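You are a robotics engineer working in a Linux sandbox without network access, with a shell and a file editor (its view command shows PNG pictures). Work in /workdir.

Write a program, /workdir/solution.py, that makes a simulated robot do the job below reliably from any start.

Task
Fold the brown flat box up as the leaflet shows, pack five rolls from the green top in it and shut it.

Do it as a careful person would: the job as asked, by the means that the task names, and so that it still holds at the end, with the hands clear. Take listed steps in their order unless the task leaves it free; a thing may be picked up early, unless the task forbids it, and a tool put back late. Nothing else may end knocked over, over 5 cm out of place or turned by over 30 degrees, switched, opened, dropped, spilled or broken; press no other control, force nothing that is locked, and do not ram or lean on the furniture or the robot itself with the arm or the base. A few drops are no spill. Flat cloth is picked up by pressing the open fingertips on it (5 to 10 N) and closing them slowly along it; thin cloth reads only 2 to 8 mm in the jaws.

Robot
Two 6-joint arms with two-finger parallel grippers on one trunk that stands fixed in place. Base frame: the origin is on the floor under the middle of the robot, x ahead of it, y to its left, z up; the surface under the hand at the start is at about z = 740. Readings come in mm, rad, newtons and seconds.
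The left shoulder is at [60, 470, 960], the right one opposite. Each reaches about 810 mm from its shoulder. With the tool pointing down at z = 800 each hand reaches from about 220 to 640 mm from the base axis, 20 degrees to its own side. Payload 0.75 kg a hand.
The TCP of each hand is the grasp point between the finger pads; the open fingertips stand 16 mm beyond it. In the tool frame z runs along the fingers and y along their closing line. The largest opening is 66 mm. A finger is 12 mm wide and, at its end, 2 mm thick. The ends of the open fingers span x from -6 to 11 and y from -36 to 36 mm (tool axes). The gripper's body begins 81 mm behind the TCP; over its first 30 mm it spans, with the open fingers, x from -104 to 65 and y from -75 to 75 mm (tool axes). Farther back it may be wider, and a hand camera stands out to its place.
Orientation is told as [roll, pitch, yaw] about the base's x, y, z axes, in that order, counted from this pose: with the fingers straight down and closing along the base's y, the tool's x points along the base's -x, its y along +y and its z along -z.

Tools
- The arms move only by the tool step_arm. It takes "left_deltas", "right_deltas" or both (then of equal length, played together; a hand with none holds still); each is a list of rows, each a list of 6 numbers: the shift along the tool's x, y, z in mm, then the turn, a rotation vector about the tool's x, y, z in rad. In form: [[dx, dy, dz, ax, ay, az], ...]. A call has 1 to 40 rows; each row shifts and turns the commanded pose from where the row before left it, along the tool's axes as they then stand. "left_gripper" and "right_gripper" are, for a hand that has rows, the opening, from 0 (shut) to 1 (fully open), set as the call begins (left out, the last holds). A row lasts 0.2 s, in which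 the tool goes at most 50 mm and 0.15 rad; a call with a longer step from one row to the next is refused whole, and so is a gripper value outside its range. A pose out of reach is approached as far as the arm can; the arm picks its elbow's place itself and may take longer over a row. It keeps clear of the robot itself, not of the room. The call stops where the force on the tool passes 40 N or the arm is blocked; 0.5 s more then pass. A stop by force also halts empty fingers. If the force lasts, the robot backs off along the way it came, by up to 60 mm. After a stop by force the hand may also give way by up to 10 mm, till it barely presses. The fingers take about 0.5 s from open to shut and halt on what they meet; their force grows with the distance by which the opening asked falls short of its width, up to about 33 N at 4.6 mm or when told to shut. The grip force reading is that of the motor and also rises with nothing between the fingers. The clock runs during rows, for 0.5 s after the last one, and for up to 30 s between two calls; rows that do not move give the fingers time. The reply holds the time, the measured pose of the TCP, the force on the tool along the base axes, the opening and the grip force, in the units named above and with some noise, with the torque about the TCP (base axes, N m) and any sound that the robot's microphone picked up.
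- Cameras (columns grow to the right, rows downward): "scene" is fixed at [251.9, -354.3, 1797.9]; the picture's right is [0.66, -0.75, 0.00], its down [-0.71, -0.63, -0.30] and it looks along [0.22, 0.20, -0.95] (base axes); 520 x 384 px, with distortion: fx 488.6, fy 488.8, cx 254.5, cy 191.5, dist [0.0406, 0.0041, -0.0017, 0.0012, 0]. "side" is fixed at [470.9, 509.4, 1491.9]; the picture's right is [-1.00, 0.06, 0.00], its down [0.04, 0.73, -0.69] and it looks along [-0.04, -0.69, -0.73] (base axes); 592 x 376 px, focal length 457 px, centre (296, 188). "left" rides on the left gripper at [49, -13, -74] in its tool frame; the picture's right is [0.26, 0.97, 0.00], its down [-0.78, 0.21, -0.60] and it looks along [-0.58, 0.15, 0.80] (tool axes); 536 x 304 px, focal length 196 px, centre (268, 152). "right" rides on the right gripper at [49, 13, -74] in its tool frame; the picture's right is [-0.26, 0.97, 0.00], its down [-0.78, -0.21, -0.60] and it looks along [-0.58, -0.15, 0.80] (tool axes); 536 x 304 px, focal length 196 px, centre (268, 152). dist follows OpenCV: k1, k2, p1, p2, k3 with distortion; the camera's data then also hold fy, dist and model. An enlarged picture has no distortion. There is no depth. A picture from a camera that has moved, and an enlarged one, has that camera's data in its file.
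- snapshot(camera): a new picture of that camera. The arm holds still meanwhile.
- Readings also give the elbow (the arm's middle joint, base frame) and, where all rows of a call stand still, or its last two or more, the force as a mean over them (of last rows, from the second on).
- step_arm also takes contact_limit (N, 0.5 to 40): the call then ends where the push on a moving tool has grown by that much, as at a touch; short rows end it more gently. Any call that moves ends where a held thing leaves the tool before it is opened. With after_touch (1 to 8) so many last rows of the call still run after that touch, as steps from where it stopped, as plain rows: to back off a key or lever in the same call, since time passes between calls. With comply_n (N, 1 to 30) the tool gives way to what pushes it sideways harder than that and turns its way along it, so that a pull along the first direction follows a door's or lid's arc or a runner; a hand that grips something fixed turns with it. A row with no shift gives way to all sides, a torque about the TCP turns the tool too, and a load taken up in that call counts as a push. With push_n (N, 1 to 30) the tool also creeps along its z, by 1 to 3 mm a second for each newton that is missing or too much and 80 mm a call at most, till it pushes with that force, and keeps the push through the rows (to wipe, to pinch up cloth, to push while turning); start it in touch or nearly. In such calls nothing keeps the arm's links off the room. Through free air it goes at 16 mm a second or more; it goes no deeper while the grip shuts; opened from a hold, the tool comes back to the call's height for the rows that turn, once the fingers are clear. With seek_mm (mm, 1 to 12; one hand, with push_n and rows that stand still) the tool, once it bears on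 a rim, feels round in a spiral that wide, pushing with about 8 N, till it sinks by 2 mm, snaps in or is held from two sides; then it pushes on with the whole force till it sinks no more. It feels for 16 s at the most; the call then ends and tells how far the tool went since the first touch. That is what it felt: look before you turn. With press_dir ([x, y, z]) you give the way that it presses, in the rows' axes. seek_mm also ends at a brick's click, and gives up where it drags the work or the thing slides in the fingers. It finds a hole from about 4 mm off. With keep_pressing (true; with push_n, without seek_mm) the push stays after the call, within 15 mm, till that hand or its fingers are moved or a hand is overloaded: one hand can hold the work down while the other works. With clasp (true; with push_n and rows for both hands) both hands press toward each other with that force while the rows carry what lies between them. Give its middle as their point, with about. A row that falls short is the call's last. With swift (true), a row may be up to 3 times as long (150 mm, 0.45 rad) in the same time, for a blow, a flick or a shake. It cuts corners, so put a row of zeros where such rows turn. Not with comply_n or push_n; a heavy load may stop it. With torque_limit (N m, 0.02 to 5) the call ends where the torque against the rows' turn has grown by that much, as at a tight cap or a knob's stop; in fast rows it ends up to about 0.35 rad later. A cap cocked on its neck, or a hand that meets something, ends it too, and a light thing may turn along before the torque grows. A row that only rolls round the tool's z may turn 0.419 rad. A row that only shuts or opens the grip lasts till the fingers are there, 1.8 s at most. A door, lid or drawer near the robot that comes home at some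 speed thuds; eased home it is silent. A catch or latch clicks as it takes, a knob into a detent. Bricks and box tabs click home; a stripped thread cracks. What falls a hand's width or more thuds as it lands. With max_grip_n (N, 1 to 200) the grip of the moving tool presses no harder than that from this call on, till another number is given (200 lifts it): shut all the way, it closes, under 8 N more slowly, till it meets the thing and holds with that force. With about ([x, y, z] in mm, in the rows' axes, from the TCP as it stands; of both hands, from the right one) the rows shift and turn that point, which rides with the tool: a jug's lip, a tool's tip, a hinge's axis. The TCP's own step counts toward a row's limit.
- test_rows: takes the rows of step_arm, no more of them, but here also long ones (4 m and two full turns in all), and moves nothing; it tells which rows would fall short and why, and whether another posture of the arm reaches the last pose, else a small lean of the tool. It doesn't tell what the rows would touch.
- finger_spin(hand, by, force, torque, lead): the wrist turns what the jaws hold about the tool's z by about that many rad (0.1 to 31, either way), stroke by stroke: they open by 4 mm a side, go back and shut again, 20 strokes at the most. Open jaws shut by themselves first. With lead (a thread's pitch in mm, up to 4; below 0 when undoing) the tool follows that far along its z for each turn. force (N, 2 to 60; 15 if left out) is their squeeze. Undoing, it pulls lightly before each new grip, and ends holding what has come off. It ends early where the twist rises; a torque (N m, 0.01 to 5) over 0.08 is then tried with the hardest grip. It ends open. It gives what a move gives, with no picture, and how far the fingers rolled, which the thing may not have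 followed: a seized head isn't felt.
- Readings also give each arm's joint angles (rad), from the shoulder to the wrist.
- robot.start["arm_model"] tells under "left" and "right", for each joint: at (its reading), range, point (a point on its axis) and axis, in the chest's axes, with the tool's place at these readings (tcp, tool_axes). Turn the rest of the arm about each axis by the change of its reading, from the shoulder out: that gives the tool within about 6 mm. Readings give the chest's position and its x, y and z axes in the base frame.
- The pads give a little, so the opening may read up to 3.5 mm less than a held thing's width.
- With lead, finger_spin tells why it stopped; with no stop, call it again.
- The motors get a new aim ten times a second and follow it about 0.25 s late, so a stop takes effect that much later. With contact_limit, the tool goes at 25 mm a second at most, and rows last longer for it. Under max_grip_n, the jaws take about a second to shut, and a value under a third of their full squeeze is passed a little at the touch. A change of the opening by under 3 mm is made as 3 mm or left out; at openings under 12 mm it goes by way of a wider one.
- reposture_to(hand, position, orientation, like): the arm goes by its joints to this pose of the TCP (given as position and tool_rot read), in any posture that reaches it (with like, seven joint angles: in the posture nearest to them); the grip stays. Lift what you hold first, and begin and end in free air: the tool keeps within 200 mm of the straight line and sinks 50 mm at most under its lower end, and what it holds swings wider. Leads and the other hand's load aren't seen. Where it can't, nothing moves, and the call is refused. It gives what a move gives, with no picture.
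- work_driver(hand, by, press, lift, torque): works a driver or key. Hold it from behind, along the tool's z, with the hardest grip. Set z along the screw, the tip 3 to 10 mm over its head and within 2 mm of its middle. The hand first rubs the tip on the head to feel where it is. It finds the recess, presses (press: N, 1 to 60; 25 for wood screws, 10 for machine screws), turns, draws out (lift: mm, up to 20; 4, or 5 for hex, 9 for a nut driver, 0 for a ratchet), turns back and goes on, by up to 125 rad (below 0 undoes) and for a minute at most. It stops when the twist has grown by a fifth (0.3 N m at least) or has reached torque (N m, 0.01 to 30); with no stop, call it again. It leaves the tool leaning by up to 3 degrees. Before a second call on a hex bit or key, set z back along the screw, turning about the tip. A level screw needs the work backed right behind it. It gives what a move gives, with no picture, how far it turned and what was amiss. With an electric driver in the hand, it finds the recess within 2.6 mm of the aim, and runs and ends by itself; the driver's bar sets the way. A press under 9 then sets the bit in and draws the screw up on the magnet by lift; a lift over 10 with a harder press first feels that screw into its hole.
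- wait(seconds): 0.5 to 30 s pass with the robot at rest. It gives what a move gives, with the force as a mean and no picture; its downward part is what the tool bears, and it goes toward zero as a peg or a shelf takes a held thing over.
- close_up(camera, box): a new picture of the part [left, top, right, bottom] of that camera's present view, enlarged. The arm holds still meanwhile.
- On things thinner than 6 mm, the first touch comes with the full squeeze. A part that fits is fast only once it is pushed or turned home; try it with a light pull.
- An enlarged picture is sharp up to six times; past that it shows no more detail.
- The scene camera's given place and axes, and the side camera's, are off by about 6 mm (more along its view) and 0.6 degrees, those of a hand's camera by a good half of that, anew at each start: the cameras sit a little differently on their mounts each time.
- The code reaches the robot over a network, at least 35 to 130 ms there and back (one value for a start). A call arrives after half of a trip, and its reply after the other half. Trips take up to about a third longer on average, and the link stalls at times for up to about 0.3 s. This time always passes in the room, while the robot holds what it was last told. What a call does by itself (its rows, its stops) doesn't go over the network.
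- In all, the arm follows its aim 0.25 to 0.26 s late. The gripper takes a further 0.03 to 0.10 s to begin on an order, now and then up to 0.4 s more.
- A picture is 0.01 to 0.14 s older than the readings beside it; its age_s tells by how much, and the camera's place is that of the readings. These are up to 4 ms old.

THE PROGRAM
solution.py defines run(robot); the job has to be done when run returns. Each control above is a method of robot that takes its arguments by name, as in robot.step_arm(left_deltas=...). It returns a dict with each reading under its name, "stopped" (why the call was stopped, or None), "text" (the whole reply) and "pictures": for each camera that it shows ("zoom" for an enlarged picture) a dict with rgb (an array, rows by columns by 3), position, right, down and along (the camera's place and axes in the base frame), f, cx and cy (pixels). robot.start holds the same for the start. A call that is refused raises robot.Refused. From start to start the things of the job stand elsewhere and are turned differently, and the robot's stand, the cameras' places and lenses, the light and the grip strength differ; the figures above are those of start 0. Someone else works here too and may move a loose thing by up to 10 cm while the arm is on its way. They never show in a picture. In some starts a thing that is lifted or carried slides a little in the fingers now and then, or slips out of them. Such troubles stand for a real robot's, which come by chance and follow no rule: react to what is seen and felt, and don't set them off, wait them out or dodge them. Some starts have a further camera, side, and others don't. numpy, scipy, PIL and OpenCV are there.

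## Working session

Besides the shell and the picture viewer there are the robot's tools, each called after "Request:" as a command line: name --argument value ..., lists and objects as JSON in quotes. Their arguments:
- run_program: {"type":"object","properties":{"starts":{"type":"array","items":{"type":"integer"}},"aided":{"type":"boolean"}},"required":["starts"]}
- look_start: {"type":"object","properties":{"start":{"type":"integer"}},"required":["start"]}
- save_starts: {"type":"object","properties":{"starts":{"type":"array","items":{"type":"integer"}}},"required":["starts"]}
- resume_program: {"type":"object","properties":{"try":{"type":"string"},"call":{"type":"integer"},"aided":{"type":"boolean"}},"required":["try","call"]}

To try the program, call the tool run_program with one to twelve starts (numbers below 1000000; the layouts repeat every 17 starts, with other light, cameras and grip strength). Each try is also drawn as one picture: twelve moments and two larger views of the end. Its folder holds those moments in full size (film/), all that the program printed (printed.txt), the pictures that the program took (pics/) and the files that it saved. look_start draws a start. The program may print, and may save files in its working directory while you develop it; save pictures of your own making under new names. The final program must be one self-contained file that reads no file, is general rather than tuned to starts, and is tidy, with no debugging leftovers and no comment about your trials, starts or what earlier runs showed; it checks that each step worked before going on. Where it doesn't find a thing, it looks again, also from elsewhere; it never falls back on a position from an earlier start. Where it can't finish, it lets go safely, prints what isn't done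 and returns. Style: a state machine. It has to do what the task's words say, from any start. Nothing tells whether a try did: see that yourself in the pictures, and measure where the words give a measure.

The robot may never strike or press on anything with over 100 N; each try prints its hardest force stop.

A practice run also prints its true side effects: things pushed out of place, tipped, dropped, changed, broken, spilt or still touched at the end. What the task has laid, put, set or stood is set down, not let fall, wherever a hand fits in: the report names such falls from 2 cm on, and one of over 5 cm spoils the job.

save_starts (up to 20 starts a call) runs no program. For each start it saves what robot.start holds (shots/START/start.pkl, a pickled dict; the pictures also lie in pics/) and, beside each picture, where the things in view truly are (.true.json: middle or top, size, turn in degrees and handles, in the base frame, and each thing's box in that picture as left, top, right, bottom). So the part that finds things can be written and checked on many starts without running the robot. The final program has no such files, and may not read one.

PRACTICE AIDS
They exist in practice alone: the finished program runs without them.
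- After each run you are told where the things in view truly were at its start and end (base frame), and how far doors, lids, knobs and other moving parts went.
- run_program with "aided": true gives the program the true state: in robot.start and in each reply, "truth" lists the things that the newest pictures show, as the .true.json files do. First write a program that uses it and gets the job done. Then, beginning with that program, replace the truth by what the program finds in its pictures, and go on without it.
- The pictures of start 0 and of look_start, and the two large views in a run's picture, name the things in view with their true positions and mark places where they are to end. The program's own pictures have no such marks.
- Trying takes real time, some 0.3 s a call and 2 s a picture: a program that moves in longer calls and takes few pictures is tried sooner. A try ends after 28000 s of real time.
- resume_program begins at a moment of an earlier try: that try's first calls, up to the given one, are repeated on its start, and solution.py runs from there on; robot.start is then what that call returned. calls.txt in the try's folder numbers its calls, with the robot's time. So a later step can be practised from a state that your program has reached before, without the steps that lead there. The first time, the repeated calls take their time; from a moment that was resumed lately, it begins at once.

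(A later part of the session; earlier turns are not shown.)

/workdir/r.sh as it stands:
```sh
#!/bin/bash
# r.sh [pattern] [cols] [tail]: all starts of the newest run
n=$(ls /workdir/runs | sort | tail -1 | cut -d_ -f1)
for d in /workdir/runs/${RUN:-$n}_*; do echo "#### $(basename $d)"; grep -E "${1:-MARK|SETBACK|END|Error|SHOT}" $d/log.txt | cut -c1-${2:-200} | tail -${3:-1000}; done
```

```bash
cd /workdir; ./r.sh 'MARK|SETBACK|truth used|FAIL|SEE|SHOT' 220
```

```text
#### 069_start2
=== MARK lid_flaps.394 real 0
397 SEE right fold_flap:1426 ok clash 0.00 0.5s box 419 -122 -5.7 err [-7.8 -2.3 -0.7] NW=1/0
399 SEE right fold_flap:1431 ok clash 0.01 0.1s box 419 -123 -5.8 err [-7.5 -2.8 -0.8] 
417 SEE right fold_flap:1426 ok clash 0.00 0.5s box 427 -120 -4.3 err [-6.4 -2.5 -0.3] NW=29/30
419 SEE right fold_flap:1431 ok clash 0.01 0.1s box 427 -121 -4.2 err [-6.3 -3.  -0.2] 
440 SEE right fold_flap:1426 ok clash 0.00 0.5s box 435 -116 -3.7 err [-6.7 -2.5 -0.7] NW=84/82
442 SEE right fold_flap:1431 ok clash 0.03 0.1s box 435 -117 -3.8 err [-6.6 -2.9 -0.8] 
460 SEE right fold_flap:1426 ok clash 0.00 0.6s box 438 -115 -3.4 err [-6.7 -2.3 -0.4] NW=91/91
462 SEE right fold_flap:1426 ok clash 0.01 0.5s box 438 -115 -3.3 err [-6.6 -2.3 -0.3] FW=1/1
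464 SEE right fold_flap:1431 ok clash 0.01 0.1s box 438 -116 -3.3 err [-6.7 -2.9 -0.3] 
480 SEE right fold_flap:1426 ok clash 0.01 0.5s box 422 -115 -1.5 err [-6.6 -2.7 -0.5] FW=13/13
482 SEE right fold_flap:1431 ok clash 0.01 0.1s box 423 -115 -1.6 err [-6.  -3.2 -0.6] 
499 SEE right fold_flap:1426 ok clash 0.00 0.5s box 413 -110 -3.8 err [-6.  -2.6 -0.8] FW=27/28
501 SEE right fold_flap:1431 ok clash 0.01 0.1s box 413 -110 -3.9 err [-5.7 -2.9 -0.9] 
520 SEE right fold_flap:1426 ok clash 0.01 0.5s box 403 -98 -7.1 err [-6.2 -2.4 -0.1] FW=50/50
522 SEE right fold_flap:1431 ok clash 0.01 0.1s box 403 -99 -7.2 err [-5.7 -2.8 -0.2] 
544 SEE right fold_flap:1426 ok clash 0.01 0.5s box 401 -96 -7.4 err [-6.2 -2.6 -0.4] FW=96/95
546 SEE right fold_flap:1426 ok clash 0.01 0.3s box 402 -97 -7.6 err [-5.  -3.8 -0.6] tuck=3/1
548 SEE right fold_flap:1431 ok clash 0.03 0.1s box 401 -97 -7.5 err [-6.2 -3.6 -0.5] 
565 SEE right fold_flap:1426 ok clash 0.01 0.3s box 411 -82 -8.4 err [-6.2 -3.4 -0.4] tuck=25/28
567 SEE right fold_flap:1431 ok clash 0.03 0.1s box 410 -82 -8.4 err [-6.6 -2.9 -0.4] 
585 SEE right fold_flap:1426 ok clash 0.02 0.3s box 415 -70 -8.3 err [-6.3 -3.  -0.3] tuck=65/65
=== MARK open_lid.585 real 136
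587 SEE right bring:1392 ok clash 0.01 0.1s box 416 -69 -8.5 err [-4.6 -1.7 -0.5] rim=77/81
594 SEE right bring:1401 ok clash 0.01 0.1s box 415 -109 -0.3 err [-5.4 -2.5 -0.3] rim=77/81
597 SEE left hold_front:1409 ok clash 0.02 0.1s box 413 -110 0.1 err [-6.9 -2.6  0.1] rim=77/81
602 SEE right sweep_ear:1464 ok clash 0.01 0.1s box 414 -111 0.1 err [-5.7 -2.9  0.1] rim=77/82
609 SEE right sweep_ear:1464 ok clash 0.02 0.1s box 415 -111 -0.1 err [-4.4 -2.  -0.1] rim=77/82
621 SEE left hold_front:1409 ok clash 0.02 0.1s box 394 55 0.1 err [-5.8 -2.2  0.1] rim=77/82 FBE=90/87
634 SEE right look_at_lid:1760 FAIL clash 0.89 1.1s box 394 55 0.1 err [-4.8 -5.2 -0.9] rim=77/82 inner=100/97 FBE=90/87
    truth used ['rim'] False
=== MARK pack.634 real 183
636 SEE left rolls_in_box:1326 ok clash 0.01 0.1s box 395 56 0.6 err [-4.3 -3.6 -0.4] 
650 SEE left rolls_in_box:1326 ok clash 0.01 0.1s box 395 57 0.6 err [-4.2 -3.4 -0.4] 
664 SEE left rolls_in_box:1326 ok clash 0.01 0.1s box 395 56 0.6 err [-5.  -3.8 -0.4] 
677 SEE left rolls_in_box:1326 ok clash 0.01 0.1s box 395 56 0.5 err [-5.  -3.5 -0.5] 
692 SEE left rolls_in_box:1326 ok clash 0.01 0.1s box 395 56 0.6 err [-5.1 -4.  -0.4] 
706 SEE left rolls_in_box:1326 ok clash 0.01 0.1s box 395 56 0.6 err [-5.1 -3.7 -0.4] 
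=== MARK shut.706 real 221
708 SEE right look_at_lid:1760 FAIL clash 0.59 0.9s box 395 56 0.6 err [-5.1 -3.7 -0.4] 
    truth used [] False
710 SEE left shut:1785 ok clash 0.01 0.1s box 395 57 0.5 err [-5.  -3.4 -0.5] 
=== MARK check.742 real 266
745 SEE left check:1816 ok clash 0.01 0.4s box 395 57 0.1 err [-4.9 -4.2  0.1] lid=92/94 tuck=91/86
    truth used ['tuck'] True
752 SEE left check:1824 ok clash 0.01 0.3s box 395 57 0.0 err [-4.6 -4.2  0. ] lid=90/95
SHOT end front=90 inner=96 NFE=90 rim=83 box 400 61 0 [[347.0, 17.0, 753.0, 0.0], [447.0, 17.0, 753.0, 0.0], [449.0, 99.0, 753.0, 0.0], [352.0, 100.0, 753.0, 0.0], [400.0, 61.0, 753.0, 0.0]]
```

View /workdir/runs/069_start2/film.png

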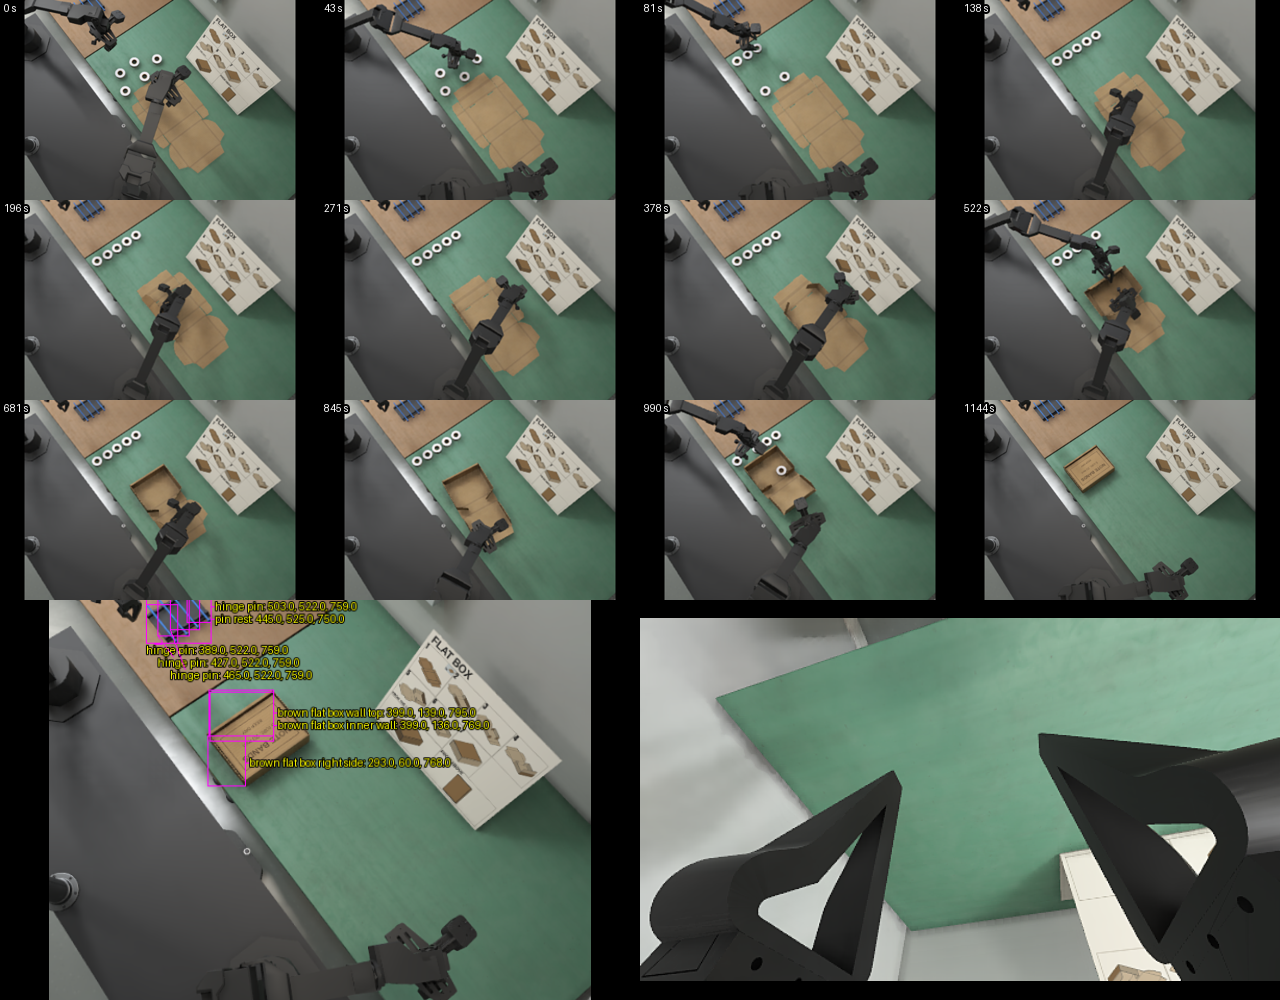

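```bash
cd /workdir; python3 lk.py 069/2:634,708,706,745; awk '$1>=600 && $1<=634 || $1>=707' runs/069_start2/log.txt | grep -v SEE | sed -E 's/ (FFE|NFE|front|FS|NS)=(89|90)//g; s/ inner=9[0-9]//; s/ rim=8[0-9]//' | cut -c1-175
```

```text
=== MARK lid_flaps.394 real 0
   stop; forces before ([3.4, -0.6, -0.8], [-20.0, 0.2, 29.0]) after [0.3, 0.2, 0.5] [3.7, 1.3, 4.1]
   stop; forces before ([0.3, 0.2, 0.5], [3.7, 1.3, 4.1]) after [0.7, -0.2, 0.9] [4.2, 0.8, 3.6]
   stop; forces before ([0.1, 0.5, -0.5], [9.6, 0.1, 10.4]) after [0.2, -0.1, 0.9] [-1.2, -0.5, 4.9]
   stop; forces before ([0.3, -0.6, 0.1], [4.2, 0.1, 22.1]) after [-0.2, 0.6, -0.3] [0.4, -0.2, 2.7]
   stop; forces before ([-0.2, 0.6, -0.3], [0.4, -0.2, 2.7]) after [1.0, -0.5, 0.1] [0.3, 0.0, 2.1]
   stop; forces before ([-0.2, 0.0, -0.1], [-7.9, -15.6, 30.7]) after [-0.7, 0.7, 0.2] [0.4, 1.2, 5.7]
=== MARK open_lid.585 real 136
600 896s hold_front:1411 L2 tip -40,77,15 miss 0,-1,-1 w8 g32 F-0,2,0 | NW=90 tuck=65 box 420 -107 0 
601 901s sweep_ear:1463 R18 tip -84,-122,82 miss 2,1,2 w0 g25 F3,1,5 | NBE=59 NW=90 box 420 -108 0 
603 902s sweep_ear:1465 R4 tip -84,-121,31 miss 1,1,1 w0 g26 F4,2,5 | NBE=59 NW=90 box 420 -108 0 UP 743 0 
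604 903s sweep_ear:1465 R1 tip -85,-123,29 miss 1,-0,-1 w0 g25 F8,4,-4 | NBE=59 NW=90 box 420 -108 0 UP 743 0 
605 908s sweep_ear:1466 R23 tip -86,-36,29 miss 2,0,-1 w0 g25 F11,6,-6 | FBE=64 NBE=162 box 420 -108 0 UP 743 0 
606 909s sweep_ear:1467 R1 tip -91,-34,30 miss 1,0,-0 w0 g26 F11,6,-7 | NBE=169 box 419 -108 0 UP 743 0 
607 912s sweep_ear:1469 R10 tip -63,-96,80 miss 1,0,-0 w0 g26 F-2,0,-7 | NBE=88 NW=90 box 419 -108 0 UP 743 0 
608 914s sweep_ear:1463 R8 tip 78,-121,76 miss -4,-1,-4 w0 g25 F-8,-3,3 | FBE=64 FW=95 box 419 -109 0 UP 743 0 
610 915s sweep_ear:1465 R4 tip 83,-119,30 miss 1,0,-0 w0 g25 F3,1,4 | FBE=64 FW=95 box 419 -109 0 UP 744 0 
611 916s sweep_ear:1465 R1 tip 82,-121,27 miss 0,-1,-3 w0 g26 F14,4,-6 | FBE=64 FW=95 box 419 -109 0 UP 744 0 
612 921s sweep_ear:1466 R23 tip 86,-36,31 miss -2,0,1 w0 g25 F-13,-6,3 | FBE=162 box 420 -108 1 UP 744 0 
613 922s sweep_ear:1467 R1 tip 90,-34,31 miss -2,0,1 w0 g25 F-14,-7,3 | FBE=167 box 420 -108 1 UP 744 0 
614 925s sweep_ear:1469 R10 tip 66,-97,81 miss 1,-1,1 w0 g25 F-4,0,-7 | FBE=87 box 420 -108 1 UP 744 0 
615 929s open_lid:1727 R19 tip -1,-220,108 miss -1,0,-2 w66 g0 F11,4,-4 | NW=90 tuck=65 box 420 -109 1 UP 744 0 
616 932s open_lid:1730 L13 tip -63,238,14 miss -1,-5,-2 w8 g33 F5,-12,-3 | NBE=88 tuck=65 box 399 52 1 
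617 933s open_lid:1730 L1 tip -62,244,15 miss 0,0,-2 w8 g33 F6,-12,-5 | NBE=88 tuck=65 box 400 57 0 
618 934s let_front_go:1416 L2 tip -41,80,14 miss 1,1,-2 w34 g0 F6,-10,-5 | NBE=88 tuck=65 box 400 57 0 
619 936s let_front_go:1417 L3 tip -39,82,75 miss 3,3,-6 w34 g0 F-3,2,-7 | NBE=88 tuck=65 box 400 57 0 
620 938s hold_front:1408 L8 tip -1,76,80 miss -1,-2,3 w34 g0 F-1,-1,4 | FBE=87 tuck=65 box 400 57 0 
622 939s hold_front:1410 L5 tip 1,75,17 miss 1,-4,2 w34 g0 F3,-3,4 | FBE=87 tuck=65 box 400 57 0 
623 940s hold_front:1410 L1 tip 0,76,15 miss 0,-2,-0 w34 g0 F4,-3,4 | FBE=87 tuck=65 box 400 57 0 
624 941s hold_front:1411 L2 tip -0,76,15 miss -0,-2,-1 w8 g33 F-5,4,4 | FBE=87 tuck=65 box 400 55 0 
625 946s crease_back:1742 R21 tip 1,-338,37 miss 1,1,3 w19 g0 F-8,-1,6 | tuck=65 box 400 55 0 
626 948s crease_back:1747 L7 tip 0,80,15 miss 0,-3,-1 w8 g33 F10,-9,-5 | tuck=65 box 400 58 0 UP 764 16 
627 950s crease_back:1748 R8 tip 1,-267,71 miss 1,-0,1 w19 g0 F-3,-2,-7 | FW=95 lid=1 tuck=65 box 401 59 0 UP 765 16 
628 952s crease_back:1749 L6 tip -1,81,15 miss -1,3,-1 w8 g33 F-8,9,6 | FW=95 lid=12 tuck=65 box 399 60 1 UP 744 2 
629 956s crease_back:1751 R17 tip 2,-98,177 miss 2,-1,-1 w19 g0 F-10,-9,-0 | FW=95 lid=11 NW=90 tuck=65 box 399 60 1 
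630 961s crease_back:1752 R21 tip -0,-347,39 miss -0,2,-0 w19 g0 F10,2,-9 | tuck=65 box 399 60 1 
631 962s let_front_go:1416 L2 tip -2,81,14 miss -2,3,-2 w34 g0 F-5,6,3 | tuck=65 box 399 60 1 
632 963s let_front_go:1417 L3 tip -3,81,77 miss -3,3,-4 w34 g0 F-1,1,-7 | tuck=65 box 399 60 1 
633 967s look_at_lid:1760 R17 tip -59,-360,189 miss 1,-0,-1 w66 g0 F11,2,1 | FBE=87 tuck=65 box 399 60 1 
    truth used ['rim'] False
=== MARK pack.634 real 183
=== MARK shut.706 real 221
707 1064s look_at_lid:1760 R8 tip -60,-360,190 miss 0,-0,0 w66 g0 F-10,-2,-4 | NBE=88 tuck=65 box 400 60 1 
    truth used [] False
709 1068s shut:1785 L14 tip 3,129,83 miss 3,1,5 w66 g0 F3,-1,5 | NW=90 tuck=65 box 400 60 1 
711 1071s shut:1786 L7 tip -2,86,37 miss -2,1,-2 w0 g23 F-9,5,5 | FBE=87 tuck=65 box 400 60 1 
712 1071s shut:1786 L1 tip 1,85,39 miss 1,-0,-1 w0 g24 F-10,5,5 | FBE=87 tuck=65 box 400 60 1 
713 1075s shut:1788 R16 tip -0,-346,41 miss -0,2,1 w20 g0 F-9,-2,5 | tuck=65 box 400 60 1 
714 1077s shut:1789 R5 tip 1,-279,36 miss 1,2,-0 w20 g0 F-9,-3,6 | FW=95 tuck=65 box 400 60 1 
715 1082s shut:1792 R24 tip 3,-82,157 miss 3,-4,-2 w66 g0 F-9,-10,2 | FW=95 lid=11 NW=90 tuck=65 box 400 60 1 
716 1085s shut:1795 R11 tip 3,-65,94 miss 3,-1,1 w66 g0 F2,1,6 | back=90 FBE=90 FW=95 lid=33 box 400 60 1 
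717 1086s shut:1795 R1 tip 3,-66,92 miss 3,-2,-1 w66 g0 F2,-1,4 | back=90 FBE=90 FW=95 lid=33 box 400 60 1 
718 1087s shut:1795 R4 tip 3,-69,70 miss 3,-0,3 w66 g0 F-8,-10,7 | back=90 FBE=90 lid=43 NBE=90 box 400 60 1 
719 1088s shut:1795 R1 tip 3,-68,69 miss 3,1,1 w66 g0 F2,1,6 | back=90 FBE=90 lid=44 NBE=90 box 400 60 1 
720 1089s shut:1795 R3 tip 2,-64,58 miss 2,-0,2 w66 g0 F-9,-11,7 | back=90 FBE=90 lid=56 tuck=65 box 400 60 1 
721 1090s shut:1795 R1 tip 2,-64,57 miss 2,0,1 w66 g0 F5,1,4 | back=90 FBE=90 lid=58 tuck=65 box 400 60 1 
722 1091s shut:1795 R1 tip 2,-61,53 miss 2,0,1 w66 g0 F-10,-9,6 | back=90 FBE=90 lid=64 tuck=65 box 400 60 1 
723 1092s shut:1795 R1 tip 3,-61,52 miss 3,1,1 w66 g0 F2,2,5 | back=90 FBE=90 lid=64 tuck=65 box 400 60 1 
724 1094s shut:1797 L9 tip 0,94,101 miss 0,2,-0 w0 g24 F-9,6,4 | back=90 FBE=90 lid=65 NBE=90 tuck=65 box 400 60 1 
725 1095s shut:1797 L1 tip 0,93,101 miss 0,0,-1 w0 g23 F-8,5,3 | back=90 FBE=90 lid=65 NBE=90 tuck=65 box 400 60 1 
726 1097s shut:1800 L6 tip 2,74,84 miss 2,2,-1 w0 g24 F-8,8,6 | back=90 FBE=90 lid=66 NBE=90 tuck=91 box 400 60 1 
727 1097s shut:1800 L1 tip 2,72,85 miss 2,-0,0 w0 g24 F3,2,-6 | back=90 FBE=90 lid=67 NBE=90 tuck=92 box 400 60 1 
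728 1098s shut:1800 L2 tip 1,67,81 miss 1,3,-1 w0 g23 F-9,8,4 | back=89 FBE=90 lid=68 NBE=90 tuck=103 box 400 60 1 
729 1099s shut:1800 L1 tip 3,65,80 miss 3,2,-2 w0 g23 F-9,8,5 | back=89 FBE=90 lid=68 NBE=90 tuck=105 box 400 60 1 
730 1100s shut:1802 R2 tip 2,-65,44 miss 2,-4,-5 w66 g0 F-9,-9,7 | back=86 FBE=89 lid=80 NBE=89 tuck=93 box 399 58 1 
731 1101s shut:1802 R1 tip 3,-62,46 miss 3,-2,-2 w66 g0 F-3,-6,-7 | back=86 FBE=89 lid=77 NBE=89 tuck=96 box 400 59 1 
732 1102s shut:1803 L3 tip 3,67,75 miss 3,1,1 w0 g24 F3,-1,4 | back=86 FBE=89 lid=73 NBE=89 tuck=99 box 400 61 1 
733 1103s shut:1802 R2 tip 3,-62,45 miss 3,-3,-1 w66 g0 F-8,-8,8 | back=86 FBE=89 lid=79 NBE=89 tuck=93 box 400 59 1 
734 1104s shut:1802 R1 tip 3,-60,44 miss 3,-1,-1 w66 g0 F-7,-9,6 | back=86 FBE=89 lid=79 NBE=89 tuck=94 box 400 60 1 
735 1105s shut:1803 L3 tip 3,71,66 miss 3,2,-0 w0 g24 F3,-0,4 | back=86 FBE=89 lid=79 NBE=89 tuck=94 box 400 61 0 
736 1106s shut:1802 R2 tip 4,-60,43 miss 4,-2,1 w66 g1 F-5,-6,8 | back=86 FBE=89 lid=80 NBE=89 tuck=93 box 400 61 0 
737 1107s shut:1802 R1 tip 3,-59,43 miss 3,-1,0 w66 g0 F3,-0,5 | back=87 FBE=89 lid=81 NBE=89 tuck=93 box 400 61 0 
738 1108s shut:1803 L2 tip 3,72,60 miss 3,1,-1 w0 g24 F2,-1,4 | back=87 FBE=89 lid=81 NBE=89 tuck=93 box 400 61 0 
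739 1110s shut:1804 L6 tip 3,131,99 miss 3,-1,1 w0 g24 F10,-5,-8 | back=87 FBE=89 FW=94 lid=81 NBE=89 tuck=93 box 400 62 0 
740 1111s shut:1806 R3 tip 2,-61,32 miss 2,-4,-5 w66 g0 F-9,-7,8 | back=88 FBE=90 FW=94 lid=92 NBE=90 tuck=88 box 400 61 0 
741 1112s shut:1806 R3 tip 2,-61,31 miss 2,-4,-2 w66 g0 F-5,-6,14 | back=88 FBE=90 FW=94 lid=94 NBE=90 tuck=86 box 400 61 0 
742 1114s shut:1808 R7 tip 0,-107,88 miss 0,-0,3 w66 g0 F9,8,-7 | back=88 FBE=90 lid=94 NBE=90 tuck=86 box 400 61 0 
=== MARK check.742 real 266
743 1119s park:1256 R23 tip -105,-657,242 miss -2,-2,-2 w66 g0 F-7,5,-4 | FW=94 lid=94 tuck=86 box 400 61 0 
744 1122s check:1816 L14 tip -29,150,111 miss 1,0,1 w66 g0 F11,-9,-2 | lid=94 NW=90 tuck=86 box 400 61 0 
    truth used ['tuck'] True
746 1129s check:1820 L26 tip -1,57,79 miss -1,2,-1 w50 g0 F3,-2,4 | FW=94 lid=94 NW=90 tuck=86 box 400 61 0 
747 1130s check:1821 L2 tip -0,57,63 miss -0,2,-3 w50 g0 F3,-3,5 | FW=94 lid=94 NW=90 tuck=86 box 400 61 0 
748 1130s check:1821 L1 tip -1,57,63 miss -1,2,-3 w50 g0 F-0,2,-7 | FW=94 lid=94 NW=90 tuck=86 box 400 61 0 
749 1132s check:1822 L5 tip -3,59,50 miss -3,4,-6 w49 g0 F5,-5,17 | lid=95 NW=90 tuck=85 box 400 61 0 
750 1134s check:1823 L4 tip 0,54,109 miss 0,-1,-1 w50 g0 F-2,2,-6 | FW=94 lid=95 NW=90 tuck=85 box 400 61 0 
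751 1139s check:1824 L26 tip -31,152,111 miss -1,2,1 w66 g0 F10,-8,-2 | lid=95 NW=90 tuck=85 box 400 61 0 
753 1144s park:1256 L16 tip -98,371,244 miss -0,-2,0 w66 g0 F11,-3,1 | box 400 61 0 
SHOT end box 400 61 0 [[347.0, 17.0, 753.0, 0.0], [447.0, 17.0, 753.0, 0.0], [449.0, 99.0, 753.0, 0.0], [352.0, 100.0, 753.0, 0.0], [400.0, 61.0, 753.0, 0.0]]
END real 276 offsets [-0.8  0.  -0.1  3.2  1.2  3.5] [-0.2  0.2  0.1 -0.7  2.1 -0.9]
```

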